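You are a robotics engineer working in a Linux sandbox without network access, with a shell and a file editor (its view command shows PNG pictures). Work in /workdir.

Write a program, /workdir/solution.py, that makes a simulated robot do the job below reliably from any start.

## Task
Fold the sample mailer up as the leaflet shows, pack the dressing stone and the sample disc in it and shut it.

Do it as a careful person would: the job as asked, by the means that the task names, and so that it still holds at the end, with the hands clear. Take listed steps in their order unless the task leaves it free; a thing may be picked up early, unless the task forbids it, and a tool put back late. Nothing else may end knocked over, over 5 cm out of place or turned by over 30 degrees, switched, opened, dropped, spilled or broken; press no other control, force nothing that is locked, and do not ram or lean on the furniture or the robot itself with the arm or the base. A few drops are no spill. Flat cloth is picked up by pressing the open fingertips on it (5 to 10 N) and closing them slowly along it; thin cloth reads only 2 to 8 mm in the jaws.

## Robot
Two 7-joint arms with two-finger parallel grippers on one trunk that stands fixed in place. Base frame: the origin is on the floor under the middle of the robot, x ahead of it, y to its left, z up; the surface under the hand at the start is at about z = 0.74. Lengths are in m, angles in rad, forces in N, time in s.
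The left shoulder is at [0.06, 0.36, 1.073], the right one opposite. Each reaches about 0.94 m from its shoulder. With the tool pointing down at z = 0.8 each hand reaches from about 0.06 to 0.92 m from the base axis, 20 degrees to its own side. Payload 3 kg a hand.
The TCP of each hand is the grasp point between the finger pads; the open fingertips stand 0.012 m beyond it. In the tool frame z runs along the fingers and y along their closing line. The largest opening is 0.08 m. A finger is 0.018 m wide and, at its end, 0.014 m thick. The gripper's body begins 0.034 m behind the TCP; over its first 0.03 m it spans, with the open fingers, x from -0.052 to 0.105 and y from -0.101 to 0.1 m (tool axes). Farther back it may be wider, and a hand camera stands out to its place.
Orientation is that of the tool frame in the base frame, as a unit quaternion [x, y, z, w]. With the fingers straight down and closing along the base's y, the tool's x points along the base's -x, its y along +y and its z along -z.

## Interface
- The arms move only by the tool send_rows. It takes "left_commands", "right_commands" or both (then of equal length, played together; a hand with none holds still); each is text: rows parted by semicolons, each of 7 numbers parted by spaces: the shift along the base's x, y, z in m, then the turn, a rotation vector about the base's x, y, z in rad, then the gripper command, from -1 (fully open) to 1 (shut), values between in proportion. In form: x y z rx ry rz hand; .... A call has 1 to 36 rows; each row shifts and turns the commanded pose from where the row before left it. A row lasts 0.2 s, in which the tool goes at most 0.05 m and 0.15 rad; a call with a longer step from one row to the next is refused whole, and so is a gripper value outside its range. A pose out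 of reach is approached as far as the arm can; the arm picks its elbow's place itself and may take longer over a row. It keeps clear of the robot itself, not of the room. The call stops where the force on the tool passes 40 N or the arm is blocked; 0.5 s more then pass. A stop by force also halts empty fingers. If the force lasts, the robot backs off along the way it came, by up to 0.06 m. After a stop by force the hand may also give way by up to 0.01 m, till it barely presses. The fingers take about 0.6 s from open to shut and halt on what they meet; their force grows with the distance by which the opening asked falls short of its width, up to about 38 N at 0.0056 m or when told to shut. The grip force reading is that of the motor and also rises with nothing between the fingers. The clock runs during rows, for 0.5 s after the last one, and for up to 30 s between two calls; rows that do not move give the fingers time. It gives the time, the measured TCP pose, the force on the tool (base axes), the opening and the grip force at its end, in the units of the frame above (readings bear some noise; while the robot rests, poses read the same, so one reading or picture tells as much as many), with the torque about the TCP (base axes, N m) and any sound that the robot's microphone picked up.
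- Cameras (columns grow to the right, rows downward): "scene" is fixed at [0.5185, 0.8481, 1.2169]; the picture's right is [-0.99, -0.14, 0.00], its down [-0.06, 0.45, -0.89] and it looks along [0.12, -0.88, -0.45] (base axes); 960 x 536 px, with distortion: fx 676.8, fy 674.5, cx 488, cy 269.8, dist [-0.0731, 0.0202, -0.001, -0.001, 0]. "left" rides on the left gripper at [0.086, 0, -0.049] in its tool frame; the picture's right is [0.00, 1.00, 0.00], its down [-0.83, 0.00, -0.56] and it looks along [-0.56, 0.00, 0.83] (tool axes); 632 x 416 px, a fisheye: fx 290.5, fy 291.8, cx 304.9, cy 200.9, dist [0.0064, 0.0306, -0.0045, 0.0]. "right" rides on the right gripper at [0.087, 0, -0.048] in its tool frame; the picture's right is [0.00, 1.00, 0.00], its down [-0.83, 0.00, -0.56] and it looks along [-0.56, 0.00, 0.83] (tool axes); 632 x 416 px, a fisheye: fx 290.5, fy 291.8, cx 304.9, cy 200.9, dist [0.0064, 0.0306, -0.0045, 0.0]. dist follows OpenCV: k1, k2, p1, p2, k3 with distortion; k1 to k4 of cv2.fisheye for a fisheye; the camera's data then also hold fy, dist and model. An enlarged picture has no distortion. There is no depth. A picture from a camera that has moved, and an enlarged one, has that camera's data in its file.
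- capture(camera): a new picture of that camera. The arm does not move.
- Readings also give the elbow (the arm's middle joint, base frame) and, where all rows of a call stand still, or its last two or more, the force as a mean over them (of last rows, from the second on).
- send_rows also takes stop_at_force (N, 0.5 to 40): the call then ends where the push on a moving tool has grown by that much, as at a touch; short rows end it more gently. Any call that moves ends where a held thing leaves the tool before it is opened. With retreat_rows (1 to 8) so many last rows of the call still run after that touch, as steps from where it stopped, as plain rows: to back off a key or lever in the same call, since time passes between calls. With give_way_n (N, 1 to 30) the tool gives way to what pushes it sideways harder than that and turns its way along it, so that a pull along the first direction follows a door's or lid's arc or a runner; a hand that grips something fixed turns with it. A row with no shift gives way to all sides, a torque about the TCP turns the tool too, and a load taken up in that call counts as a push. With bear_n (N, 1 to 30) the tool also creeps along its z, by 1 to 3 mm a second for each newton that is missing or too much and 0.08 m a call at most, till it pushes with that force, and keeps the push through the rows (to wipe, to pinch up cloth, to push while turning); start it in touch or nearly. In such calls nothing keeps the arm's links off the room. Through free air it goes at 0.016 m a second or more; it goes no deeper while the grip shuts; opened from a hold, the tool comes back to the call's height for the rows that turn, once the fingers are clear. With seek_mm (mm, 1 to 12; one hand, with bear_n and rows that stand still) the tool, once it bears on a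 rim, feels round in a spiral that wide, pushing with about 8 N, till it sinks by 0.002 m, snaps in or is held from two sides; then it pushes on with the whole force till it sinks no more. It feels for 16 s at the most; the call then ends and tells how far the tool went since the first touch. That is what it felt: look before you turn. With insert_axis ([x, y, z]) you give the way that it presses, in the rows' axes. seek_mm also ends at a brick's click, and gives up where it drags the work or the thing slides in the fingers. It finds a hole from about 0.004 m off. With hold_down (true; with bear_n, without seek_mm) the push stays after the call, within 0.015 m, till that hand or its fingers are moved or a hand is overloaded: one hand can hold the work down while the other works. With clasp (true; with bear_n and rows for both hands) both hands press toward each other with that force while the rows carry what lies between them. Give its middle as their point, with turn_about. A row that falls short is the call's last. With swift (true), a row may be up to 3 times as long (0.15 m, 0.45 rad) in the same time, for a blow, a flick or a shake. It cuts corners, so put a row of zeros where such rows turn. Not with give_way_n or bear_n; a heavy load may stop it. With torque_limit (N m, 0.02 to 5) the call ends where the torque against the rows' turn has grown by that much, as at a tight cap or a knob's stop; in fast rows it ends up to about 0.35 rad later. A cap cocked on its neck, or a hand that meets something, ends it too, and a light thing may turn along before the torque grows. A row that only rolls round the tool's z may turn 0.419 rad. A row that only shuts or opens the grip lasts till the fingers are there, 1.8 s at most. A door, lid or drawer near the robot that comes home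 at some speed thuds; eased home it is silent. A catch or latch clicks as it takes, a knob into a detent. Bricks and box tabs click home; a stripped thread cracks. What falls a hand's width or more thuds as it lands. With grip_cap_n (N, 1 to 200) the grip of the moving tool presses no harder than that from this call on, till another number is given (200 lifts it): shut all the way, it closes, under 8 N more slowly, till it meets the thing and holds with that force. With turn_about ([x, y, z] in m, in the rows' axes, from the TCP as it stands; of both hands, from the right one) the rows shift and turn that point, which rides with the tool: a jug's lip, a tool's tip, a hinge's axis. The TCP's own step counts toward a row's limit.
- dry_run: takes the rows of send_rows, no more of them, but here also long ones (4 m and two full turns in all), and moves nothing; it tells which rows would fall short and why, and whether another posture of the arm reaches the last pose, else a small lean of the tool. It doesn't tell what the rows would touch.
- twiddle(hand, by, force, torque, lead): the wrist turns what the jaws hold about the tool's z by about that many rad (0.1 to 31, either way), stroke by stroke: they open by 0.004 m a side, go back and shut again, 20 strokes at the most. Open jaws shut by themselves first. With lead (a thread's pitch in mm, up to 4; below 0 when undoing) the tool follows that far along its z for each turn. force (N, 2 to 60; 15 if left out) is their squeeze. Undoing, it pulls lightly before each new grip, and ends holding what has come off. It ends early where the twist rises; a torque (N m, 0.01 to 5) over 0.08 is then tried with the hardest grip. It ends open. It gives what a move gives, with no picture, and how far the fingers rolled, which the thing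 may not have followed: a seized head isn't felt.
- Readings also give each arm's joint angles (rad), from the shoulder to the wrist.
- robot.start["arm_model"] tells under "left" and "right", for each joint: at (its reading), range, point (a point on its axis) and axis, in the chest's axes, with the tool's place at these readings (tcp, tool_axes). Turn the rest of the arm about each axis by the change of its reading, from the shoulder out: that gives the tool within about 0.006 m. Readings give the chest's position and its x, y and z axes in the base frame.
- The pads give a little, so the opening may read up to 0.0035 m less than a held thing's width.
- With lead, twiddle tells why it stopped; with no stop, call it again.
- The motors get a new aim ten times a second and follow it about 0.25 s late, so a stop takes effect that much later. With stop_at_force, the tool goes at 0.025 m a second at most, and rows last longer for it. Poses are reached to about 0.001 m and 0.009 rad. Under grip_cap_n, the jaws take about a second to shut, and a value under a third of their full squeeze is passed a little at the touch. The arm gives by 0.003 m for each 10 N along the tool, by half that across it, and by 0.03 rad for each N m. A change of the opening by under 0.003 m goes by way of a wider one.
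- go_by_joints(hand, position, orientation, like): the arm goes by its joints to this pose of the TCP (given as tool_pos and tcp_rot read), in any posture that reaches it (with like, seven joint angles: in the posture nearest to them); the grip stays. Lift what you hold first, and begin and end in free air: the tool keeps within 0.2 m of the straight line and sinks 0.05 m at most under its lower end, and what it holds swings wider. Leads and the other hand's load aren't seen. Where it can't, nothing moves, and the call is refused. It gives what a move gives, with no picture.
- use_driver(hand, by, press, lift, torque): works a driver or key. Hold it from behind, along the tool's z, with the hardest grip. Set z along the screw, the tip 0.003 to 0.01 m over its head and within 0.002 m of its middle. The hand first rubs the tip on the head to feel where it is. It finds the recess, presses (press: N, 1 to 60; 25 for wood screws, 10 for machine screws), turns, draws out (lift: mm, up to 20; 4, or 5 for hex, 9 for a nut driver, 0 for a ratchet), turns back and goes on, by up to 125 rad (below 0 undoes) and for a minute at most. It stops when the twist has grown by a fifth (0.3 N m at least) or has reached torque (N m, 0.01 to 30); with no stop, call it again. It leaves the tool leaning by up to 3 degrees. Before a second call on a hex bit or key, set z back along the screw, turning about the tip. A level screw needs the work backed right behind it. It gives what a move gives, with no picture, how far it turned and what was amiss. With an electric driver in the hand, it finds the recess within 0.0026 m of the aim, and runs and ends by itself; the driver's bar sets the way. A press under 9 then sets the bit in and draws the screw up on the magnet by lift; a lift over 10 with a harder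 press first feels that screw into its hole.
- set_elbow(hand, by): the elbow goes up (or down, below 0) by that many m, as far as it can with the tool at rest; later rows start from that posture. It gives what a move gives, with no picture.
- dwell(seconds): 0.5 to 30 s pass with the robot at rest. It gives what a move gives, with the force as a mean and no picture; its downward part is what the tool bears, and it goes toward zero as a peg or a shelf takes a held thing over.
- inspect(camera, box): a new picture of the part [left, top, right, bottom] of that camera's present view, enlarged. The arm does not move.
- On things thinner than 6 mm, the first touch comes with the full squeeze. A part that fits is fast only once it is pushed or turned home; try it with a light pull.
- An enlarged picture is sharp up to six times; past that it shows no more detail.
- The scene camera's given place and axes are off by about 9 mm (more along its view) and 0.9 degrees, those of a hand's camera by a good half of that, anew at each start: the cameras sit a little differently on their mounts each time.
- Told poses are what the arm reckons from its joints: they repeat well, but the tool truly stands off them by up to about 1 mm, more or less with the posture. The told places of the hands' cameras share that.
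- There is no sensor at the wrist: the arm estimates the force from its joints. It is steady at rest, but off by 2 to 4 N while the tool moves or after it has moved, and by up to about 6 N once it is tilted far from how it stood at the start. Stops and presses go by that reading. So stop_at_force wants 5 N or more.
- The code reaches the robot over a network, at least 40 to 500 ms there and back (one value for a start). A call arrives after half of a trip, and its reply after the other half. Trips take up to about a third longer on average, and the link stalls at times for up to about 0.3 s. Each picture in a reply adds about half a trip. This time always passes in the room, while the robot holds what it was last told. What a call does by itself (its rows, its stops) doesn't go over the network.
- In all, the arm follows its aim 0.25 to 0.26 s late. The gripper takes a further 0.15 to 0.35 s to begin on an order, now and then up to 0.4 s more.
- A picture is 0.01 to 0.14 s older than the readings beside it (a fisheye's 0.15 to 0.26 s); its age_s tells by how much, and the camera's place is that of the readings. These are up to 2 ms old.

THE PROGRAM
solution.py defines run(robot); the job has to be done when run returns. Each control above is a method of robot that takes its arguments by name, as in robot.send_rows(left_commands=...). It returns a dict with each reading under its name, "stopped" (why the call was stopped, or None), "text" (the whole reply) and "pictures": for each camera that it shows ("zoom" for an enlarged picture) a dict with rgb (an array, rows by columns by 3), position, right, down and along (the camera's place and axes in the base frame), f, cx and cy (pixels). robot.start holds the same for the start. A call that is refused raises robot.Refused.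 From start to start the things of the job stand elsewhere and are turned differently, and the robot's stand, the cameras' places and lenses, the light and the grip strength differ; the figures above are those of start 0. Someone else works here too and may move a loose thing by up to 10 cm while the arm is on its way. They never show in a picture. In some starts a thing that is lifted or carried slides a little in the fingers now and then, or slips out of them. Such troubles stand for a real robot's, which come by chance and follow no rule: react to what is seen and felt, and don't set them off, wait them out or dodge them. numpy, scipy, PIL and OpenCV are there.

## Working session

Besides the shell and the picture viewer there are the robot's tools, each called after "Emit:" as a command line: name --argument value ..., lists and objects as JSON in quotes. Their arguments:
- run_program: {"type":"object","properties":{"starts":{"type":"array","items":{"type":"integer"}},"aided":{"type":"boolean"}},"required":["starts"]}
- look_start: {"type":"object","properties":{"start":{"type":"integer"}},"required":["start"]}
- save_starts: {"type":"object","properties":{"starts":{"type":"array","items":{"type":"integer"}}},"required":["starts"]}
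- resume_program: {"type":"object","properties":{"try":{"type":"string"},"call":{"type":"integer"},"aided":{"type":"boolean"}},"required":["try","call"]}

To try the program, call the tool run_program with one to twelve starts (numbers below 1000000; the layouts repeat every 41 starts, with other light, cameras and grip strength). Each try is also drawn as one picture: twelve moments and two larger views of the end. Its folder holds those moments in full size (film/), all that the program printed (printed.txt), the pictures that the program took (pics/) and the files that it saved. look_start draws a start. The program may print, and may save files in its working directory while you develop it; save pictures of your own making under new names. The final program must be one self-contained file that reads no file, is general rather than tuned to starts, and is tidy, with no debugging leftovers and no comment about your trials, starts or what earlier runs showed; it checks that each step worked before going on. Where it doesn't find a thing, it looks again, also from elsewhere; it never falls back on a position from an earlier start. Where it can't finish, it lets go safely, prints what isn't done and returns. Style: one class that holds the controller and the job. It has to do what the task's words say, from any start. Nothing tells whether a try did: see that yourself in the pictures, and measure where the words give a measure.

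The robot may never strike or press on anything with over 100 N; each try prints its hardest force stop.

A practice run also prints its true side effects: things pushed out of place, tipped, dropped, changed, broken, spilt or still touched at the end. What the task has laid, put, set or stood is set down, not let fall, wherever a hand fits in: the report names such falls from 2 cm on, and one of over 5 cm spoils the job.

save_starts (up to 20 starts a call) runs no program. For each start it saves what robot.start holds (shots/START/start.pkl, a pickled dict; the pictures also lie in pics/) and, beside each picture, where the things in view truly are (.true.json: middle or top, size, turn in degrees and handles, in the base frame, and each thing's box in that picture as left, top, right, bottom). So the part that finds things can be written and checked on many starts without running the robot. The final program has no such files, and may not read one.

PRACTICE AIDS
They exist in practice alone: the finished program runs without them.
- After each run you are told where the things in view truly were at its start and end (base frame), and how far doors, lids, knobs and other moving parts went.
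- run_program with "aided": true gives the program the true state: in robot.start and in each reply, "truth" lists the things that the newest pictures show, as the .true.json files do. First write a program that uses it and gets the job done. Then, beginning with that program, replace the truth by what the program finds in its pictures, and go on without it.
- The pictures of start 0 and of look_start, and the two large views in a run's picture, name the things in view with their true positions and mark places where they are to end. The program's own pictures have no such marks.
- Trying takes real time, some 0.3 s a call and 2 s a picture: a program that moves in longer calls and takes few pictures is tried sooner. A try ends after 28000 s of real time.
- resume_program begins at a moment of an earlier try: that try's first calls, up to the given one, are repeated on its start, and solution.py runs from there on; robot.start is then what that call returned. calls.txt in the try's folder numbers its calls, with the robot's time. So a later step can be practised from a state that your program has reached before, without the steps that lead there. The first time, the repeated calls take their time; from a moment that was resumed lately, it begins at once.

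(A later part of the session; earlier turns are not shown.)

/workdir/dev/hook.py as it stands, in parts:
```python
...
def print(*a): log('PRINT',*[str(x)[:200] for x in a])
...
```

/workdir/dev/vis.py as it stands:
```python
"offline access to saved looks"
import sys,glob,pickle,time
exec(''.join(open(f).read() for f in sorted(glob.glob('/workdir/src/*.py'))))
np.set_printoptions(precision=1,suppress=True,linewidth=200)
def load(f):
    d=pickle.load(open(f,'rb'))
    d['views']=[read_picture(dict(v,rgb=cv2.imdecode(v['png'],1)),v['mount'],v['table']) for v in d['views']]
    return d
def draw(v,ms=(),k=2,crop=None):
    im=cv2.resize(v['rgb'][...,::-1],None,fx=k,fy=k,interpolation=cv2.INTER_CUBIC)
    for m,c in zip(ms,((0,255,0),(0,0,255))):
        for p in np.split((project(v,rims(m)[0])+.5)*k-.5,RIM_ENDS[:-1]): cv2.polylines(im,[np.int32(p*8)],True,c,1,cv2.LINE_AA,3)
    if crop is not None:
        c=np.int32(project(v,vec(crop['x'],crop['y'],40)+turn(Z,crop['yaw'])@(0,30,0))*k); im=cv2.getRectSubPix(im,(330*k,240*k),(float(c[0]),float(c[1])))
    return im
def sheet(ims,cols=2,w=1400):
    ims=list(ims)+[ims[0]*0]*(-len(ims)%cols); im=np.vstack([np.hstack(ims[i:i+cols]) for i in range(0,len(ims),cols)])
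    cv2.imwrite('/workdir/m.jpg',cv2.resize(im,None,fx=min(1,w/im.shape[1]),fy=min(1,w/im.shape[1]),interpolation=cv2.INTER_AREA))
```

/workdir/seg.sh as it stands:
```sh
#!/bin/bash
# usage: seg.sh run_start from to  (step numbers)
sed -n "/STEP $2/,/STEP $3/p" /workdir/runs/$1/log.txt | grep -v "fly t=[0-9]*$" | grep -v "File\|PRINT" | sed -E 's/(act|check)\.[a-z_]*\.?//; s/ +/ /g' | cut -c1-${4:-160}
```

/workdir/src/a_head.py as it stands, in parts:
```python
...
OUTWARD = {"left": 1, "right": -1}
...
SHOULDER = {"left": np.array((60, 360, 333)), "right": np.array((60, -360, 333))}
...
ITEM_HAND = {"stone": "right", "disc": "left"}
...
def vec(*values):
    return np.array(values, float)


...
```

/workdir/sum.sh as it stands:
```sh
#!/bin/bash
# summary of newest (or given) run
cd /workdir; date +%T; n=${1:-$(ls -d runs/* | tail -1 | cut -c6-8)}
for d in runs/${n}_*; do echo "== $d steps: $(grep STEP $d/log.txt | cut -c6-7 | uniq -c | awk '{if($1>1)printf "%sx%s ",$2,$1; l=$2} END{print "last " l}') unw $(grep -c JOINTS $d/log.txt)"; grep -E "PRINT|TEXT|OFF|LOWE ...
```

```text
truly, at the start (base frame, m): sample mailer middle [0.513, -0.126, 0.741], turned -79.0 degrees; dressing stone middle [0.636, -0.334, 0.748], turned 59.0 degrees; sample mailer inside top [0.517, -0.125, 0.743], turned -79.0 degrees; sample disc middle [0.53, 0.202, 0.748], turned 22.0 degrees; sample mailer right inner wall middle [0.549, -0.313, 0.741], turned to 0.0 degrees (shut 90.0, open 0.0); sample mailer right wall top middle [0.543, -0.281, 0.741], turned to 0.0 degrees (shut 90.0, open 0.0); sample mailer right outer wall middle [0.536, -0.248, 0.741], turned to -0.0 degrees (shut 90.0, open 0.0); sample mailer right front ear middle [0.453, -0.253, 0.741], turned to -0.0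 degrees (shut 90.0, open 0.0); sample mailer right back ear middle [0.616, -0.222, 0.741], turned to 0.0 degrees (shut 90.0, open 0.0); sample mailer left inner wall middle [0.477, 0.062, 0.741], turned to 0.0 degrees (shut 90.0, open 0.0); sample mailer left wall top middle [0.483, 0.029, 0.741], turned to 0.0 degrees (shut 90.0, open 0.0); sample mailer left front ear middle [0.41, -0.03, 0.741], turned to -0.0 degrees (shut 90.0, open 0.0); sample mailer left outer wall middle [0.49, -0.004, 0.741], turned to -0.0 degrees (shut 90.0, open 0.0); sample mailer right lid wing middle [0.697, -0.197, 0.741], turned to 0.0 degrees (shut 90.0, open 0.0); sample mailer front wall middle [0.43, -0.142, 0.741], turned to 0.0 degrees (shut 90.0, open 0.0); sample mailer left back ear middle [0.573, 0.002, 0.741], turned to 0.0 degrees (shut 90.0, open 0.0)
truly, at the end (base frame, m): sample mailer middle [0.568, 0.005, 0.741], turned -91.0 degrees; sample mailer left wall top middle [0.57, 0.095, 0.803], turned to 82.8 degrees (shut 90.0, open 0.0); sample mailer right wall top middle [0.567, -0.085, 0.803], turned to 86.1 degrees (shut 90.0, open 0.0); sample mailer left outer wall middle [0.571, 0.099, 0.772], turned to 89.6 degrees (shut 90.0, open 0.0); sample mailer left inner wall middle [0.57, 0.091, 0.773], turned to 96.4 degrees (shut 90.0, open 0.0); sample mailer right outer wall middle [0.566, -0.088, 0.772], turned to 89.6 degrees (shut 90.0, open 0.0); sample mailer right inner wall middle [0.567, -0.081, 0.773], turned to 93.2 degrees (shut 90.0, open 0.0); sample mailer lid middle [0.569, 0.005, 0.801], turned to 90.1 degrees (shut 90.0, open 0.0); sample mailer tuck flap middle [0.517, 0.006, 0.773], turned to 89.5 degrees (shut 90.0, open 0.0); sample mailer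 front wall middle [0.514, 0.006, 0.772], turned to 89.1 degrees (shut 90.0, open 0.0)
truly, parts that move: sample mailer right inner wall turns from 90 (shut) to 0 (open) degrees: 0 at the start, -0.1 to 110.2 on the way, 93.2 at the end; sample mailer right wall top turns from 90 (shut) to 0 (open) degrees: 0 at the start, 0 to 97.8 on the way, 86.1 at the end; sample mailer right outer wall turns from 90 (shut) to 0 (open) degrees: -0 at the start, -0.1 to 90.5 on the way, 89.6 at the end; sample mailer right front ear turns from 90 (shut) to 0 (open) degrees: -0 at the start, -25.7 to 160.4 on the way, 89.5 at the end; sample mailer right back ear turns from 90 (shut) to 0 (open) degrees: 0 at the start, -30.5 to 160.5 on the way, 89.5 at the end; sample mailer left inner wall turns from 90 (shut) to 0 (open) degrees: 0 at the start, 0 to 110 on the way, 96.4 at the end; sample mailer left wall top turns from 90 (shut) to 0 (open) degrees: 0 at the start, -0.3 to 98.3 on the way, 82.8 at the end; sample mailer left front ear turns from 90 (shut) to 0 (open) degrees: -0 at the start, -25.7 to 159.1 on the way, 89.5 at the end

start 68: the program ran to its end; ended at 955 s after 451 calls; force stops 0; side effects: none; picture: runs/063_start68/film.png
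truly, at the start (base frame, m): sample mailer middle [0.544, 0.035, 0.741], turned -73.0 degrees; dressing stone middle [0.719, -0.231, 0.748], turned -115.0 degrees; sample mailer inside top [0.548, 0.037, 0.743], turned -73.0 degrees; sample disc middle [0.56, 0.341, 0.748], turned 66.0 degrees; sample mailer right inner wall middle [0.599, -0.148, 0.741], turned to 0.0 degrees (shut 90.0, open 0.0); sample mailer right wall top middle [0.59, -0.116, 0.741], turned to 0.0 degrees (shut 90.0, open 0.0); sample mailer left inner wall middle [0.49, 0.219, 0.741], turned to 0.0 degrees (shut 90.0, open 0.0); sample mailer left wall top middle [0.499, 0.187, 0.741], turned to 0.0 degrees (shut 90.0, open 0.0); sample mailer left back ear middle [0.592, 0.168, 0.741], turned to 0.0 degrees (shut 90.0, open 0.0); sample mailer left outer wall middle [0.509, 0.154, 0.741], turned to -0.0 degrees (shut 90.0, open 0.0); sample mailer right outer wall middle [0.58, -0.083, 0.741], turned to -0.0 degrees (shut 90.0, open 0.0); sample mailer right front ear middle [0.497, -0.097, 0.741], turned to -0.0 degrees (shut 90.0, open 0.0); sample mailer left lid wing middle [0.675, 0.183, 0.741], turned to 0.0 degrees (shut 90.0, open 0.0); sample mailer right back ear middle [0.657, -0.05, 0.741], turned to 0.0 degrees (shut 90.0, open 0.0); sample mailer left front ear middle [0.432, 0.121, 0.741], turned to -0.0 degrees (shut 90.0, open 0.0); sample mailer back wall middle [0.626, 0.06, 0.741], turned to -0.0 degrees (shut 90.0, open 0.0)
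truly, at the end (base frame, m): sample mailer left wall top middle [0.556, 0.109, 0.803], turned to 83.9 degrees (shut 90.0, open 0.0); sample mailer left outer wall middle [0.556, 0.112, 0.772], turned to 89.6 degrees (shut 90.0, open 0.0); sample mailer left lid wing middle [0.556, 0.099, 0.78], turned to 93.9 degrees (shut 90.0, open 0.0); sample mailer right wall top middle [0.553, -0.072, 0.803], turned to 87.9 degrees (shut 90.0, open 0.0); sample mailer right outer wall middle [0.553, -0.075, 0.772], turned to 89.5 degrees (shut 90.0, open 0.0); sample mailer right lid wing middle [0.554, -0.061, 0.78], turned to 95.4 degrees (shut 90.0, open 0.0); sample mailer right inner wall middle [0.553, -0.068, 0.773], turned to 91.4 degrees (shut 90.0, open 0.0); sample mailer lid middle [0.555, 0.018, 0.802], turned to 89.4 degrees (shut 90.0, open 0.0); sample mailer tuck flap middle [0.503, 0.019, 0.775], turned to 90.2 degrees (shut 90.0, open 0.0); sample mailer front wall middle [0.5, 0.019, 0.772], turned to 89.4 degrees (shut 90.0, open 0.0)
truly, parts that move: sample mailer right inner wall turns from 90 (shut) to 0 (open) degrees: 0 at the start, 0 to 111.7 on the way, 91.4 at the end; sample mailer right wall top turns from 90 (shut) to 0 (open) degrees: 0 at the start, 0 to 97.6 on the way, 87.9 at the end; sample mailer left inner wall turns from 90 (shut) to 0 (open) degrees: 0 at the start, 0 to 111.3 on the way, 95.4 at the end; sample mailer left wall top turns from 90 (shut) to 0 (open) degrees: 0 at the start, -0.5 to 97.7 on the way, 83.9 at the end; sample mailer left back ear turns from 90 (shut) to 0 (open) degrees: 0 at the start, -27.8 to 158.6 on the way, 89.5 at the end; sample mailer left outer wall turns from 90 (shut) to 0 (open) degrees: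 -0 at the start, -0.7 to 90.5 on the way, 89.6 at the end; sample mailer right outer wall turns from 90 (shut) to 0 (open) degrees: -0 at the start, -0.1 to 90.5 on the way, 89.5 at the end; sample mailer right front ear turns from 90 (shut) to 0 (open) degrees: -0 at the start, -24.8 to 161.3 on the way, 89.5 at the end

start 69: the program ran to its end; ended at 842 s after 406 calls; force stops 0; side effects: none; picture: runs/063_start69/film.png
truly, at the start (base frame, m): sample mailer middle [0.586, -0.088, 0.741], turned -49.0 degrees; dressing stone middle [0.604, -0.379, 0.748], turned -71.0 degrees; sample mailer inside top [0.589, -0.085, 0.743], turned -49.0 degrees; sample disc middle [0.542, 0.334, 0.748], turned -129.0 degrees; sample mailer left lid wing middle [0.644, 0.101, 0.741], turned to 0.0 degrees (shut 90.0, open 0.0); sample mailer left back ear middle [0.574, 0.052, 0.741], turned to 0.0 degrees (shut 90.0, open 0.0); sample mailer tuck flap middle [0.772, 0.074, 0.741], turned to -0.0 degrees (shut 90.0, open 0.0); sample mailer lid middle [0.712, 0.022, 0.741], turned to -0.0 degrees (shut 90.0, open 0.0); sample mailer back wall middle [0.65, -0.032, 0.741], turned to -0.0 degrees (shut 90.0, open 0.0); sample mailer left wall top middle [0.482, 0.031, 0.741], turned to 0.0 degrees (shut 90.0, open 0.0); sample mailer left outer wall middle [0.505, 0.006, 0.741], turned to -0.0 degrees (shut 90.0, open 0.0); sample mailer left inner wall middle [0.461, 0.056, 0.741], turned to 0.0 degrees (shut 90.0, open 0.0); sample mailer front wall middle [0.523, -0.143, 0.741], turned to 0.0 degrees (shut 90.0, open 0.0); sample mailer right front ear middle [0.598, -0.228, 0.741], turned to -0.0 degrees (shut 90.0, open 0.0); sample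 mailer right lid wing middle [0.781, -0.057, 0.741], turned to 0.0 degrees (shut 90.0, open 0.0); sample mailer left front ear middle [0.449, -0.057, 0.741], turned to -0.0 degrees (shut 90.0, open 0.0)
truly, at the end (base frame, m): sample mailer right wall top middle [0.557, -0.094, 0.803], turned to 81.5 degrees (shut 90.0, open 0.0); sample mailer left wall top middle [0.563, 0.086, 0.803], turned to 82.7 degrees (shut 90.0, open 0.0); sample mailer right outer wall middle [0.557, -0.098, 0.772], turned to 89.6 degrees (shut 90.0, open 0.0); sample mailer right inner wall middle [0.557, -0.09, 0.774], turned to 97.7 degrees (shut 90.0, open 0.0); sample mailer left outer wall middle [0.563, 0.089, 0.772], turned to 89.6 degrees (shut 90.0, open 0.0); sample mailer left inner wall middle [0.563, 0.082, 0.773], turned to 96.6 degrees (shut 90.0, open 0.0); sample mailer lid middle [0.56, -0.004, 0.801], turned to 90.5 degrees (shut 90.0, open 0.0); sample mailer tuck flap middle [0.509, -0.002, 0.772], turned to 89.1 degrees (shut 90.0, open 0.0); sample mailer front wall middle [0.506, -0.002, 0.772], turned to 89.2 degrees (shut 90.0, open 0.0)
truly, parts that move: sample mailer left lid wing turns from 90 (shut) to 0 (open) degrees: 0 at the start, 0 to 163.9 on the way, 95.8 at the end; sample mailer left back ear turns from 90 (shut) to 0 (open) degrees: 0 at the start, -30.5 to 159.8 on the way, 89.5 at the end; sample mailer tuck flap turns from 90 (shut) to 0 (open) degrees: -0 at the start, -4.8 to 110.9 on the way, 89.1 at the end; sample mailer lid turns from 90 (shut) to 0 (open) degrees: -0 at the start, -109.4 to 90.5 on the way, 90.5 at the end; sample mailer back wall turns from 90 (shut) to 0 (open) degrees: -0 at the start, -0 to 148.8 on the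 way, 91.2 at the end; sample mailer left wall top turns from 90 (shut) to 0 (open) degrees: 0 at the start, -0.3 to 98 on the way, 82.7 at the end; sample mailer left outer wall turns from 90 (shut) to 0 (open) degrees: -0 at the start, -0.6 to 90.6 on the way, 89.6 at the end; sample mailer left inner wall turns from 90 (shut) to 0 (open) degrees: 0 at the start, 0 to 112.1 on the way, 96.6 at the end

start 70: the program ran to its end; ended at 128 s after 58 calls; force stops 0; side effects: none; picture: runs/063_start70/film.png
truly, at the start (base frame, m): sample mailer middle [0.655, -0.153, 0.741], turned 128.0 degrees; dressing stone middle [0.824, -0.355, 0.748], turned -138.0 degrees; sample mailer inside top [0.652, -0.155, 0.743], turned 128.0 degrees; sample disc middle [0.666, 0.231, 0.748], turned -96.0 degrees; sample mailer right inner wall middle [0.538, -0.002, 0.741], turned to 0.0 degrees (shut 90.0, open 0.0); sample mailer right front ear middle [0.651, -0.012, 0.741], turned to -0.0 degrees (shut 90.0, open 0.0); sample mailer right wall top middle [0.558, -0.028, 0.741], turned to 0.0 degrees (shut 90.0, open 0.0); sample mailer right outer wall middle [0.579, -0.055, 0.741], turned to -0.0 degrees (shut 90.0, open 0.0); sample mailer right back ear middle [0.52, -0.114, 0.741], turned to 0.0 degrees (shut 90.0, open 0.0); sample mailer front wall middle [0.721, -0.101, 0.741], turned to 0.0 degrees (shut 90.0, open 0.0)
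truly, at the end (base frame, m): sample mailer middle [0.655, -0.153, 0.741], turned 128.0 degrees; dressing stone middle [0.897, -0.385, 0.748], turned -149.0 degrees; sample mailer inside top [0.652, -0.155, 0.743], turned 128.0 degrees; sample disc middle [0.666, 0.231, 0.748], turned -96.0 degrees; sample mailer right wall top middle [0.558, -0.028, 0.741], turned to 0.0 degrees (shut 90.0, open 0.0); sample mailer right inner wall middle [0.538, -0.002, 0.741], turned to 0.0 degrees (shut 90.0, open 0.0); sample mailer right outer wall middle [0.579, -0.055, 0.741], turned to -0.0 degrees (shut 90.0, open 0.0); sample mailer lid middle [0.523, -0.255, 0.741], turned to -0.0 degrees (shut 90.0, open 0.0); sample mailer left lid wing middle [0.586, -0.338, 0.741], turned to 0.0 degrees (shut 90.0, open 0.0); sample mailer tuck flap middle [0.46, -0.304, 0.741], turned to -0.0 degrees (shut 90.0, open 0.0); sample mailer right back ear middle [0.52, -0.114, 0.741], turned to 0.0 degrees (shut 90.0, open 0.0); sample mailer right front ear middle [0.651, -0.012, 0.741], turned to -0.0 degrees (shut 90.0, open 0.0); sample mailer back wall middle [0.588, -0.205, 0.741], turned to -0.0 degrees (shut 90.0, open 0.0); sample mailer left back ear middle [0.659, -0.293, 0.741], turned to 0.0 degrees (shut 90.0, open 0.0); sample mailer right lid wing middle [0.458, -0.173, 0.741], turned to 0.0 degrees (shut 90.0, open 0.0); sample mailer front wall middle [0.721, -0.101, 0.741], turned to 0.0 degrees (shut 90.0, open 0.0)
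truly, parts that move: sample mailer right inner wall turns from 90 (shut) to 0 (open) degrees: 0 at the start, 0 to 0 on the way, 0 at the end; sample mailer right front ear turns from 90 (shut) to 0 (open) degrees: -0 at the start, -0 to -0 on the way, -0 at the end; sample mailer right wall top turns from 90 (shut) to 0 (open) degrees: 0 at the start, 0 to 0 on the way, 0 at the end; sample mailer right outer wall turns from 90 (shut) to 0 (open) degrees: -0 at the start, -0 to -0 on the way, -0 at the end; sample mailer right back ear turns from 90 (shut) to 0 (open) degrees: 0 at the start, 0 to 0 on the way, 0 at the end; sample mailer front wall turns from 90 (shut) to 0 (open) degrees: 0 at the start, 0 to 0 on the way, 0 at the end; sample mailer lid turns from 90 (shut) to 0 (open) degrees: -0 at the start, -0 to -0 on the way, -0 at the end; sample mailer back wall turns from 90 (shut) to 0 (open) degrees: -0 at the start, -0 to -0 on the way, -0 at the end

start 74: the program ran to its end; ended at 870 s after 425 calls; force stops 1, the hardest at 42 N; side effects: none; picture: runs/063_start74/film.png
truly, at the start (base frame, m): sample mailer middle [0.567, -0.205, 0.741], turned -44.0 degrees; dressing stone middle [0.541, -0.441, 0.748], turned -133.0 degrees; sample mailer inside top [0.57, -0.202, 0.743], turned -44.0 degrees; sample disc middle [0.718, 0.094, 0.748], turned -13.0 degrees; sample mailer right front ear middle [0.591, -0.344, 0.741], turned to -0.0 degrees (shut 90.0, open 0.0); sample mailer front wall middle [0.509, -0.265, 0.741], turned to 0.0 degrees (shut 90.0, open 0.0); sample mailer right outer wall middle [0.656, -0.291, 0.741], turned to -0.0 degrees (shut 90.0, open 0.0); sample mailer left inner wall middle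 [0.43, -0.072, 0.741], turned to 0.0 degrees (shut 90.0, open 0.0); sample mailer right wall top middle [0.68, -0.315, 0.741], turned to 0.0 degrees (shut 90.0, open 0.0); sample mailer right inner wall middle [0.704, -0.338, 0.741], turned to 0.0 degrees (shut 90.0, open 0.0); sample mailer left wall top middle [0.454, -0.095, 0.741], turned to 0.0 degrees (shut 90.0, open 0.0); sample mailer left front ear middle [0.428, -0.185, 0.741], turned to -0.0 degrees (shut 90.0, open 0.0); sample mailer left back ear middle [0.544, -0.066, 0.741], turned to 0.0 degrees (shut 90.0, open 0.0); sample mailer left outer wall middle [0.478, -0.118, 0.741], turned to -0.0 degrees (shut 90.0, open 0.0); sample mailer left lid wing middle [0.61, -0.012, 0.741], turned to 0.0 degrees (shut 90.0, open 0.0); sample mailer right back ear middle [0.707, -0.225, 0.741], turned to 0.0 degrees (shut 90.0, open 0.0)
truly, at the end (base frame, m): sample mailer middle [0.552, -0.007, 0.741], turned -94.0 degrees; sample mailer right wall top middle [0.546, -0.097, 0.803], turned to 85.2 degrees (shut 90.0, open 0.0); sample mailer left wall top middle [0.558, 0.083, 0.803], turned to 83.2 degrees (shut 90.0, open 0.0); sample mailer right outer wall middle [0.546, -0.1, 0.772], turned to 89.6 degrees (shut 90.0, open 0.0); sample mailer right inner wall middle [0.547, -0.093, 0.773], turned to 94.1 degrees (shut 90.0, open 0.0); sample mailer left outer wall middle [0.558, 0.086, 0.772], turned to 89.6 degrees (shut 90.0, open 0.0); sample mailer lid middle [0.552, -0.007, 0.8], turned to 91.3 degrees (shut 90.0, open 0.0); sample mailer front wall middle [0.498, -0.004, 0.772], turned to 89.1 degrees (shut 90.0, open 0.0); sample mailer tuck flap middle [0.501, -0.004, 0.771], turned to 88.3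 degrees (shut 90.0, open 0.0); sample mailer back wall middle [0.605, -0.01, 0.772], turned to 91.3 degrees (shut 90.0, open 0.0)
truly, parts that move: sample mailer right front ear turns from 90 (shut) to 0 (open) degrees: -0 at the start, -24.3 to 158.2 on the way, 89.5 at the end; sample mailer front wall turns from 90 (shut) to 0 (open) degrees: 0 at the start, -4.2 to 146.9 on the way, 89.1 at the end; sample mailer right outer wall turns from 90 (shut) to 0 (open) degrees: -0 at the start, -0.1 to 90.5 on the way, 89.6 at the end; sample mailer left inner wall turns from 90 (shut) to 0 (open) degrees: 0 at the start, -0.1 to 109.8 on the way, 96 at the end; sample mailer right wall top turns from 90 (shut) to 0 (open) degrees: 0 at the start, 0 to 98.3 on the way, 85.2 at the end; sample mailer right inner wall turns from 90 (shut) to 0 (open) degrees: 0 at the start, -0.1 to 110.6 on the way, 94.1 at the end; sample mailer left wall top turns from 90 (shut) to 0 (open) degrees: 0 at the start, -0.2 to 98.4 on the way, 83.2 at the end; sample mailer left front ear turns from 90 (shut) to 0 (open) degrees: -0 at the start, -24.3 to 161.3 on the way, 89.5 at the end

start 75: the program ran to its end; ended at 882 s after 400 calls; force stops 0; side effects: none; picture: runs/063_start75/film.png
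truly, at the start (base frame, m): sample mailer middle [0.573, -0.143, 0.741], turned -14.0 degrees; dressing stone middle [0.711, -0.345, 0.748], turned 153.0 degrees; sample mailer inside top [0.574, -0.139, 0.743], turned -14.0 degrees; sample disc middle [0.465, 0.157, 0.748], turned 111.0 degrees; sample mailer tuck flap middle [0.634, 0.096, 0.741], turned to -0.0 degrees (shut 90.0, open 0.0); sample mailer front wall middle [0.552, -0.225, 0.741], turned to 0.0 degrees (shut 90.0, open 0.0); sample mailer lid middle [0.615, 0.019, 0.741], turned to -0.0 degrees (shut 90.0, open 0.0); sample mailer left front ear middle [0.442, -0.195, 0.741], turned to -0.0 degrees (shut 90.0, open 0.0); sample mailer right lid wing middle [0.716, -0.007, 0.741], turned to 0.0 degrees (shut 90.0, open 0.0); sample mailer right front ear middle [0.662, -0.252, 0.741], turned to -0.0 degrees (shut 90.0, open 0.0); sample mailer left lid wing middle [0.514, 0.045, 0.741], turned to 0.0 degrees (shut 90.0, open 0.0); leaflet middle [0.94, 0.061, 0.873], turned -88.0 degrees; sample mailer back wall middle [0.594, -0.061, 0.741], turned to -0.0 degrees (shut 90.0, open 0.0); sample mailer left outer wall middle [0.453, -0.112, 0.741], turned to -0.0 degrees (shut 90.0, open 0.0); sample mailer right outer wall middle [0.693, -0.174, 0.741], turned to -0.0 degrees (shut 90.0, open 0.0); sample mailer right back ear middle [0.704, -0.091, 0.741], turned to 0.0 degrees (shut 90.0, open 0.0)
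truly, at the end (base frame, m): sample mailer left wall top middle [0.555, 0.09, 0.803], turned to 81.7 degrees (shut 90.0, open 0.0); sample mailer right wall top middle [0.557, -0.091, 0.803], turned to 87.5 degrees (shut 90.0, open 0.0); sample mailer right outer wall middle [0.557, -0.094, 0.772], turned to 89.5 degrees (shut 90.0, open 0.0); sample mailer left outer wall middle [0.555, 0.093, 0.772], turned to 89.6 degrees (shut 90.0, open 0.0); sample mailer right lid wing middle [0.557, -0.081, 0.78], turned to 94.5 degrees (shut 90.0, open 0.0); sample mailer left inner wall middle [0.555, 0.086, 0.774], turned to 97.5 degrees (shut 90.0, open 0.0); sample mailer right inner wall middle [0.557, -0.087, 0.773], turned to 91.8 degrees (shut 90.0, open 0.0); sample mailer lid middle [0.556, -0.001, 0.802], turned to 89.5 degrees (shut 90.0, open 0.0); sample mailer tuck flap middle [0.504, -0.001, 0.774], turned to 90.1 degrees (shut 90.0, open 0.0); sample mailer front wall middle [0.501, -0.001, 0.772], turned to 89.2 degrees (shut 90.0, open 0.0)
truly, parts that move: sample mailer tuck flap turns from 90 (shut) to 0 (open) degrees: -0 at the start, -2.5 to 111.3 on the way, 90.1 at the end; sample mailer front wall turns from 90 (shut) to 0 (open) degrees: 0 at the start, -2.2 to 147.4 on the way, 89.2 at the end; sample mailer lid turns from 90 (shut) to 0 (open) degrees: -0 at the start, -110.1 to 89.6 on the way, 89.5 at the end; sample mailer left front ear turns from 90 (shut) to 0 (open) degrees: -0 at the start, -25.9 to 160.5 on the way, 89.5 at the end; sample mailer right lid wing turns from 90 (shut) to 0 (open) degrees: 0 at the start, 0 to 161.6 on the way, 94.5 at the end; sample mailer right front ear turns from 90 (shut) to 0 (open) degrees: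 -0 at the start, -25.9 to 160.3 on the way, 89.5 at the end; sample mailer left lid wing turns from 90 (shut) to 0 (open) degrees: 0 at the start, 0 to 164.4 on the way, 96.2 at the end; sample mailer back wall turns from 90 (shut) to 0 (open) degrees: -0 at the start, -0 to 149.7 on the way, 91.1 at the end
```

```bash
cd /workdir && rm -rf dev/src_v4; cp -r src dev/src_v4; ./sum.sh | grep -v "is folded"; ./seg.sh 063_start70 00 99 170 | head -30
```

```text
23:54:02
== runs/063_start31 steps: last 18 unw 3
== runs/063_start47 steps: last 18 unw 2
== runs/063_start57 steps: last 18 unw 1
== runs/063_start61 steps: 10x2 last 18 unw 2
== runs/063_start63 steps: last 18 unw 4
#215 act.roll_side.grip t=512 Li=111 TEXT ['stopped in row 1 (left hand): the force on the tool passed its limit at 40 N 
== runs/063_start66 steps: last 18 unw 1
== runs/063_start67 steps: last 18 unw 3
== runs/063_start68 steps: 01x2 11x2 last 18 unw 2
#24 act.park.set_down t=50 TEXT ['stopped in row 8 (right hand): the held thing left the tool; the commanded pose is now the measured one']
PRINT Setback: the finger did not meet the card's edge
== runs/063_start69 steps: last 18 unw 2
== runs/063_start70 steps: 01x5 last 01 unw 0
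#24 act.park.pick.fly t=63 TEXT ['right hand out of reach: row 11 (row 11: the arm is stretched; short by 0.029 m and 0.0 rad)']
PRINT Setback: a pose was out of reach
#33 act.park.pick.fly t=80 TEXT ['right hand out of reach: row 10 (row 10: the arm is stretched; short by 0.03 m and 0.0 rad)']
PRINT Setback: a pose was out of reach
#42 act.park.pick.fly t=99 TEXT ['right hand out of reach: row 10 (row 10: the arm is stretched; short by 0.03 m and 0.0 rad)']
PRINT Setback: a pose was out of reach
#51 act.park.pick.fly t=117 TEXT ['right hand out of reach: row 10 (row 10: the arm is stretched; short by 0.029 m and 0.0 rad)']
PRINT Setback: a pose was out of reach
== runs/063_start74 steps: 01x2 08x2 last 18 unw 3
#24 act.park.set_down t=46 TEXT ['stopped in row 7 (left hand): the held thing left the tool; the commanded pose is now the measured one']
#176 act.fold_ears.fold_ear t=381 Lbe=-4 back=87 TEXT ['stopped in row 12 (left hand): the force on the tool passed its limit at 42 N 
== runs/063_start75 steps: last 18 unw 2
STEP 00surveytable #0
SPOT stone True [ 823. -355. 43.] ([0.824, -0.355, 0.748], -138.0)
SPOT disc True [666. 230. 0.] ([0.666, 0.231, 0.748], -96.0)
LOOK1 survey #16 [ 655. -153.4 127.7] d=[ 0.6 -0.2] 0.1
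{'left': array([ 2.1, 0.5, -4.4, 0.4, -0.1, 0.1]), 'right': array([ 3.4, -2.9, 9. , 0.1, 0.4, -0.2])} {'flat': array([645., 0.]), 'box': array([560., 0.])} {'stone': arra
STEP 01putitemsaside #16
SPOT stone False [ 823. -355. 43.] ([0.897, -0.385, 0.748], -149.0)
SPOT stone True [ 894. -384. 30.] ([0.897, -0.385, 0.748], -149.0)
#24 pick.fly t=63 TEXT ['right hand out of reach, approached as far as the arm can: row 11 (row 11: the arm is stretched; short by 0.029 m and 0.0 rad)']
#25 withdraw t=64 d=[ 0.7 -0.5] 0.0
#26 withdraw t=66 d=[ 0.7 -0.5] 0.0
#27 withdraw t=67 d=[ 0.7 -0.5] 0.0
LOOK4 01putitemsaside 0.004 #31 [ 655.2 -153.9 127.7] d=[ 1.1 -0.5] 0.0 tuck=4/-0
STEP 01putitemsaside #31
#33 pick.fly t=80 TEXT ['right hand out of reach, approached as far as the arm can: row 10 (row 10: the arm is stretched; short by 0.03 m and 0.0 rad)']
#34 withdraw t=82 d=[ 1.2 -0.7] 0.0
#35 withdraw t=83 d=[ 1.2 -0.7] 0.0
#36 withdraw t=86 d=[ 1.2 -0.7] 0.0
LOOK5 01putitemsaside 0.004 #40 [ 655.3 -153.8 127.7] d=[ 1.1 -0.4] 0.0 lid=-3/-0 tuck=4/-0
STEP 01putitemsaside #40
#42 pick.fly t=99 TEXT ['right hand out of reach, approached as far as the arm can: row 10 (row 10: the arm is stretched; short by 0.03 m and 0.0 rad)']
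#43 withdraw t=100 d=[ 1.2 -0.5] 0.0
#44 withdraw t=103 d=[ 1.2 -0.5] 0.0
#45 withdraw t=104 d=[ 1.2 -0.5] 0.0
LOOK6 01putitemsaside 0.003 #49 [ 655.2 -154. 127.7] d=[ 1.3 -0.6] 0.1 lid=-3/-0 tuck=5/-0
STEP 01putitemsaside #49
#51 pick.fly t=117 TEXT ['right hand out of reach, approached as far as the arm can: row 10 (row 10: the arm is stretched; short by 0.029 m and 0.0 rad)']
#52 withdraw t=118 d=[ 1.3 -0.7] 0.1
#53 withdraw t=121 d=[ 1.3 -0.7] 0.1
#54 withdraw t=122 d=[ 1.3 -0.7] 0.1
```

```bash
cd /workdir && cat > /tmp/a.py <<'E'
exec(open('dev/vis.py').read())
L=pickle.load(open('dev/layouts.pkl','rb'))
for n,h in ITEM_HAND.items():
    print(n,sorted(int(np.linalg.norm(1000*vec(*l[n]['centre'][:2])-SHOULDER[h][:2])) for l in L.values())[::-1][:16], sorted(int(1000*l[n]['centre'][1]*OUTWARD[h]) for l in L.values())[::4])
print(sorted((int(1000*l['m']['centre'][0]),int(1000*l['m']['centre'][1]),int(l['m']['yaw'])) for l in L.values())[::-1][:8])
E
python3 /tmp/a.py; for d in runs/05[3-9]_* runs/06*; do sed -n '/STEP 00/,/STEP 03/p' $d/log.txt | grep -E "SPOT.*False|no longer|one place" | sed "s|^|${d:5} |" | head -2| cut -c1-140; done; ./seg.sh 063_start74 08 09 150 | head -24; ./seg.sh 063_start68 11 12 150 | head -24
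```

```text
stone [764, 710, 674, 671, 651, 641, 617, 613, 605, 591, 588, 576, 576, 561, 553, 551] [169, 271, 296, 324, 341, 365, 390, 407, 434, 452, 532]
disc [728, 709, 699, 686, 684, 666, 654, 645, 633, 619, 619, 603, 588, 571, 565, 561] [74, 126, 161, 206, 242, 269, 292, 313, 344, 366, 394]
[(707, -86, 116), (690, -80, 136), (671, -65, 112), (663, 89, -166), (655, -153, 128), (643, -161, -28), (638, -50, 144), (630, -123, -29)]
053_start16 SPOT stone False [ 575. -262.   29.] ([0.631, -0.331, 0.748], 28.0)
057_start41 PRINT Setback: the blank was not seen in one place from all sides
057_start41 PRINT Setback: the blank was not seen in one place from all sides
057_start44 SPOT disc False [490. 346.   0.] ([0.496, 0.464, 0.748], -70.0)
057_start52 SPOT stone False [ 536. -386.   26.] ([0.536, -0.387, 0.748], -155.0)
057_start52 SPOT stone False [ 535. -386.   26.] ([0.536, -0.387, 0.748], -155.0)
059_start52 SPOT disc False [774. 210.   0.] ([0.732, 0.313, 0.748], 147.0)
063_start70 SPOT stone False [ 823. -355.   43.] ([0.897, -0.385, 0.748], -149.0)
STEP 08foldleftearsin #166
#168 hold_for.pinch_front t=367 d=[-1.6 1. ] 0.2 |l e=[-0.2 0.6 5.1] F=[ 2 3 11] lw=2.9
#169 hold_for.pinch_front.pinch.grip t=369 d=[-0.9 -0. ] -0.4 |l e=[-0.1 0.2 5. ] F=[ 2 1 12] lw=2.9 rw=2.9
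#170 hold_for.bear_down t=370 d=[-0.9 0.2] -0.4 |l e=[-0.1 0.4 5. ] F=[ 2 2 12] lw=2.9 |r e=[1.4 0.5 6.2] F=[ 0 -3 17] rw=2.9
#171 hold_for.release t=371 d=[-1.1 0.2] -0.3 lw=2.9 |r e=[1.4 0.6 6.2] F=[ 1 -3 17] rw=2.9
#172 hold_for.release.let_go.grip t=373 d=[-1.1 0.2] -0.2 |r e=[1.3 0.6 6.2] F=[ 0 -2 17] rw=2.9
#173 hold_for.release.let_go t=374 d=[-1.2 0.3] -0.1 |r e=[1.3 0.7 6.2] F=[ 1 -1 15] rw=2.9
#175 fold_ear.reach_in t=378 Lbe=-11 back=61 d=[-0.1 1.9] -1.1 |l e=[-6.9 5.5 7.7] F=[-9 7 16] |r e=[1.5 1.3 6.2] F=[ 2 0 16] rw=2.9
#176 fold_ear t=381 Lbe=-4 back=87 d=[0.7 0.1] 0.3 rw=2.9 TEXT ['stopped in row 12 (left hand): the force on the tool passed its limit at 42 N (the re
#177 withdraw t=382 d=[0.7 0.2] 0.3 rw=2.9
#178 withdraw t=384 d=[0.7 0.2] 0.3 rw=2.9
#179 withdraw t=385 d=[0.7 0.2] 0.3 rw=2.9
#180 withdraw.grip t=386 front=88 d=[0.7 0.2] 0.3
#181 withdraw t=388 d=[0.7 0.2] 0.4
LOOK15 08foldleftearsin 0.005 #185 [555.8 -4.9 -90.2] d=[-0.8 1.1] 0.3 back=87/87 Lbe=-2/-4
STEP 08foldleftearsin #185
#187 hold_for.pinch_front t=397 d=[-0.9 1.1] 0.3
#188 hold_for.pinch_front.pinch.grip t=399 front=90 d=[-0.4 -0.5] -0.2 rw=2.9
#189 hold_for.bear_down t=400 d=[-0.5 -0.1] -0.1 |r e=[0.1 0.4 5.5] F=[-1 -1 16] rw=2.9
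#191 fold_ear.reach_in t=406 d=[-0.6 -0.1] -0.0 |r e=[0.1 0.4 5.5] F=[-3 -1 16] rw=2.9
#192 fold_ear t=412 Lbe=162 back=71 d=[-0.6 -0.1] -0.0 |r e=[0.1 0.4 5.5] F=[-2 -1 16] rw=2.9
#194 fold_ear t=420 Lbe=95 d=[-0.6 -0.1] -0.0 |r e=[-0. 0.7 5.6] F=[ 0 -1 16] rw=2.9
#195 fold_ear t=421 d=[-0.6 -0.1] 0.0 |r e=[-0. 0.7 5.6] F=[-1 -1 16] rw=2.9
#197 fold_ear.reach_in t=424 d=[-0.6 -0. ] -0.0 |r e=[-0. 0.7 5.6] F=[-2 -1 16] rw=2.9
STEP 11rollrightsideo #243
#245 hold_for.pinch_front t=538 d=[-0.3 -1.5] -1.1 |r e=[-2. 1.4 3.4] F=[2 2 8] rw=2.9
#246 hold_for.pinch_front.pinch.grip t=540 d=[-0.5 -1.5] -1.0 lw=2.9 |r e=[-1.9 1.4 3.4] F=[1 2 7] rw=2.9
#247 hold_for.bear_down t=541 d=[-0.5 -0.9] -1.0 |l e=[-0.2 -0.3 6.4] F=[-2 -3 14] lw=2.9 |r e=[-1.9 1.5 3.4] F=[1 4 7] rw=2.9
#248 hold_for.release t=542 d=[-0.6 -0.6] -0.8 |l e=[-0.2 0.1 6.4] F=[-3 -3 15] lw=2.9 rw=2.9
#249 hold_for.release.let_go.grip t=544 d=[-0.7 -0.1] -0.6 |l e=[-0.3 0.2 6.3] F=[-3 -2 15] lw=2.9
#250 hold_for.release.let_go t=545 d=[-1.2 0.1] -0.3 |l e=[-0.3 0.4 6.3] F=[-4 -2 14] lw=2.9
#251 bear_down t=546 d=[-1.1 0.2] -0.3 |l e=[-0.3 0.7 7.9] F=[-3 -5 22] lw=2.9
#253 raise_side.reach_in t=553 d=[-0.7 0.6] -0.5 |l e=[0.1 0.8 8.1] F=[-4 -1 20] lw=2.9
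#254 raise_side t=556 d=[-1.4 -2.4] 0.8 tilt6 lw=2.9
#255 raise_side t=557 d=[-1.3 -1.6] 0.6 tilt6 lw=2.9
#256 raise_side.feel t=559 d=[-5.2 -1.4] 0.6 tilt6 |l e=[-3.5 0.1 -0. ] F=[-9 0 -1] lw=2.9 |r e=[0.7 0.5 0.3] F=[8 0 1]
#257 raise_side.feel t=560 Ri=5 Rt=5 d=[-7. -1.3] 1.0 tilt7 |l e=[-3.3 0.1 0.1] F=[-8 0 -1] lw=2.9 |r e=[0.8 0.7 0.8] F=[7 0 0]
#258 raise_side.feel t=562 Ri=8 Rt=8 Ro=2 d=[-8.8 -1.6] 1.3 tilt8 |l e=[-3. -0. -0.] F=[-7 -1 -1] lw=2.9 |r e=[0.7 0.4 0.3] F=[ 7 -1 0]
#259 raise_side.feel t=563 Ro=5 d=[-10.8 -1.8] 1.5 tilt9 lw=2.9 |r e=[0.9 1.5 0.8] F=[ 8 -1 1]
#260 withdraw t=564 d=[-12.5 -1.6] 1.3 tilt9 lw=2.9
#261 withdraw.grip t=565 Ri=1 Rt=1 d=[-17.5 2.3] -0.5
#262 withdraw t=567 Ro=0 d=[-17.5 2.3] -0.5
#263 withdraw t=568 d=[-17.5 2.3] -0.5
#264 withdraw t=570 d=[-17.5 2.3] -0.5
LOOK19 11rollrightsideo 0.006 #268 [550.6 19.9 -89.5] d=[0.4 0.2] 0.0 back=86/86 lid=2/0 tuck=-6/0
STEP 11rollrightsideo #268
#270 hold_for.pinch_front t=581 d=[0.4 0.3] 0.0
#271 hold_for.pinch_front.pinch.grip t=582 d=[ 0.9 -0.4] -0.3 lw=2.9
```

```bash
cd /workdir && for d in runs/063_* runs/059_start4[1268]; do echo "${d:5} $(sed -n '/STEP 07/,/STEP 09/p' $d/log.txt | grep -E "LOOK.*07fold" | head -1 | grep -oE "back=[^ ]*|Lbe=[^ ]*" | tr '\n' ' ') $(sed -n '/STEP 07/,/STEP 09/p' $d/log.txt | grep -E "fold_ear.reach_in t" | sed -E 's/.*t=[0-9]+//; s/d=\[[^]]*\] [^ ]+//; s/\|. e=\[[^]]* [56]\.[0-9 ]\] F=\[[^]]*\]//; s/.w=[0-9.]+//g' | tr '\n' '/' | tr -s ' ')"; done; for d in runs/063_*; do grep "feel t" $d/log.txt | sed -E 's/.*t=[0-9]+//; s/ +/ /g; s/.w=2..//' | sed "s|^|${d:14}|" | head -3 | cut -c1-130; done
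```

```text
063_start31 back=71/69   / / Lbe=-10 back=60 |l e=[-6.8 5.2 7.4] F=[-9 6 14] / /
063_start47 back=72/71   / / Lbe=-13 back=64 |r e=[-0.1 1. 6.5] F=[ 2 -4 19] / /
063_start57 back=70/69   / / Lbe=-11 back=62 |r e=[0.3 0.5 6.1] F=[ 2 -2 15] / /
063_start61 back=70/69   / / back=61 Lbe=-10 |r e=[0.1 0.7 6.2] F=[-2 -4 19] / /
063_start63 back=70/69   / / Lbe=-10 back=60 |l e=[-6.2 4.9 7.3] F=[-10 5 14] / /
063_start66 back=70/69   / / back=61 Lbe=-10 |l e=[-5.6 5.4 7.3] F=[-10 7 14] / /
063_start67 back=71/70   / / Lbe=-12 back=63 |r e=[-0.1 1. 6.2] F=[ 2 -5 19] / /
063_start68 back=71/69   / / Lbe=-11 back=62 |r e=[-1.7 1.1 6.4] F=[ 0 -5 15] / /
063_start69 back=71/69   / / Lbe=-11 back=62 |l e=[-5.8 5.2 7. ] F=[-9 4 15] / /
063_start70  
063_start74 back=72/71   / / Lbe=-11 back=61 |l e=[-6.9 5.5 7.7] F=[-9 7 16] / / /
063_start75 back=72/71   / |l e=[0.7 0.6 4.7] F=[ 2 -1 16] / back=62 Lbe=-11 |r e=[0.5 1.2 6.3] F=[ 3 -2 18] / /
059_start41 back=71/69   / / back=63 Lbe=-12 |l e=[-5.1 4.8 7.2] F=[-10 4 14] / /
059_start42 back=70/68   / / back=59 Lbe=-9 |l e=[-6.2 5.7 7.5] F=[-11 8 15] / /
059_start46 back=70/69   / / Lbe=-11 back=61 |l e=[-6.4 4.6 7.6] F=[-11 5 18] / /
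059_start48 back=70/69   / / Lbe=-11 back=62 |r e=[ 0.1 -0.1 6.3] F=[ 1 -2 20] / /
31 d=[ 1.9 -1.8] -0.1 tilt9 
31 d=[-2.2 -4.1] 1.1 tilt6 
47 d=[ 2.8 -3.3] -0.1 tilt9 lw=56.8 
47 d=[ 4.3 -3.4] -0.1 tilt9 lw=56.4 
47 d=[-2.3 -1.9] 0.7 tilt7  |r e=[ 1.2 -0.1 0. ] F=[ 7 -1 -1] rw=56.8
57 Lo=2 d=[ 2.2 -1.9] -0.1 tilt8 rw=3.0
57 d=[-4. -2.9] 1.4 tilt7 lw=3.0
61 d=[ 2.1 -2.4] 0.0 tilt8 
61 d=[-1.9 -6.4] 2.1 tilt6 
63 d=[ 2.2 -1.2] -0.1 tilt8 |r e=[ 2.2 0.5 -0.2] F=[ 7 0 -1] 
63 d=[-5.9 -3.2] 1.0 tilt7 
63 d=[-6.2 -3.1] 1.0 tilt7 |l e=[-1.9 -1.1 -0.3] F=[-6 -2 -1]  |r e=[ 0.7 0.5 -0.6] F=[ 6 -1 -3]
66 d=[ 2.6 -2.3] -0.2 tilt9 
66 d=[ 3.7 -1.9] -0.1 tilt8 |l e=[-2.7 0.5 -0.4] F=[-7 2 0] lw=56.4 |r e=[3.5 0.5 0.2] F=[ 6 -2 5] 
66 Ro=3 d=[-4.1 -2. ] 0.9 tilt7  |r e=[0.9 0.4 0.5] F=[6 3 3]
67 d=[ 2.6 -4.5] -0.3 tilt9 
67 d=[ 4. -3.6] -0.2 tilt8 |l e=[-2.7 -0. -0.1] F=[-6 0 0] lw=56.9 |r e=[ 2.8 -0.1 -0.2] F=[ 7 -2 0] 
67 d=[-2.4 -3.9] 1.2 tilt6 
68 d=[ 1.8 -3. ] -0.3 tilt9 
68 d=[-5.2 -1.4] 0.6 tilt6 |l e=[-3.5 0.1 -0. ] F=[-9 0 -1]  |r e=[0.7 0.5 0.3] F=[8 0 1]
68 d=[-7. -1.3] 1.0 tilt7 |l e=[-3.3 0.1 0.1] F=[-8 0 -1]  |r e=[0.8 0.7 0.8] F=[7 0 0]
69 d=[ 2.6 -1.1] 0.2 tilt8 
69 d=[-3.6 -2.8] 1.3 tilt6 
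74 d=[ 2.2 -1.8] -0.1 tilt9 
74 d=[-2.6 -3.6] 0.2 tilt5 
75 d=[ 3.6 -1.7] -0.0 tilt8 
75 d=[ 4.8 -1.6] -0.2 tilt8 |l e=[-2.5 0.3 -1.4] F=[-7 0 1] |r e=[3.3 0.6 0.1] F=[ 7 -1 2] 
75 d=[-1.9 -1.9] 0.9 tilt6  |r e=[ 2.1 0.4 -0.4] F=[7 1 0]
```

```bash
cd /workdir && for r in 056_start32 057_start44 057_start64 059_start46 059_start48 059_start52 059_start53 063_start68 063_start74; do grep -E "SPOT|left the tool.*\]" runs/$r/log.txt | grep -B1 -A1 -E "(pack|set_down) t=.*left the tool" | grep -v "^--" | sed -E 's/SPOT (\w+) \w+ \[[^]]*\]/\1/; s/ +(d=.*)?TEXT.*(row [0-9]+).*/ \2/' | tr '\n' ' ' | sed "s|^|$r |"; echo; done
```

```text
056_start32 disc ([0.676, 0.459, 0.748], 62.0) #333 act.pack t=659 row 3 disc ([0.678, 0.46, 0.748], 60.0) 
057_start44 disc ([0.49, 0.344, 0.748], -67.0) #36 act.park.set_down t=50 row 3 disc ([0.496, 0.464, 0.748], -70.0) disc ([0.497, 0.464, 0.748], -69.0) #325 act.pack t=633 row 19 disc ([0.524, 0.192, 0.748], -16.0) 
057_start64 stone ([0.552, -0.452, 0.748], 147.0) #263 act.pack t=574 row 27 stone ([0.462, -0.242, 0.748], -75.0) disc ([0.61, 0.46, 0.748], -94.0) #318 act.pack t=663 row 8 disc ([0.586, 0.418, 0.748], -86.0) 
059_start46 disc ([0.459, 0.46, 0.748], 83.0) #314 act.pack t=641 row 8 disc ([0.469, 0.402, 0.748], 94.0) 
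059_start48 disc ([0.481, 0.459, 0.748], -43.0) #307 act.pack t=630 row 8 disc ([0.489, 0.408, 0.748], -31.0) 
059_start52 disc ([0.773, 0.209, 0.748], 150.0) #35 act.park.set_down t=60 row 11 disc ([0.732, 0.313, 0.748], 147.0) disc ([0.676, 0.459, 0.748], 147.0) #384 act.pack t=770 row 18 disc ([0.571, 0.219, 0.748], -160.0) 
059_start53 stone ([0.632, -0.461, 0.748], -21.0) #314 act.pack t=640 row 23 stone ([0.579, -0.275, 0.748], 87.0) 
063_start68 stone ([0.719, -0.231, 0.748], -115.0) #24 act.park.set_down t=50 row 8 stone ([0.709, -0.269, 0.748], -115.0) 
063_start74 disc ([0.718, 0.094, 0.748], -13.0) #24 act.park.set_down t=46 row 7 disc ([0.713, 0.122, 0.748], -10.0) 
```

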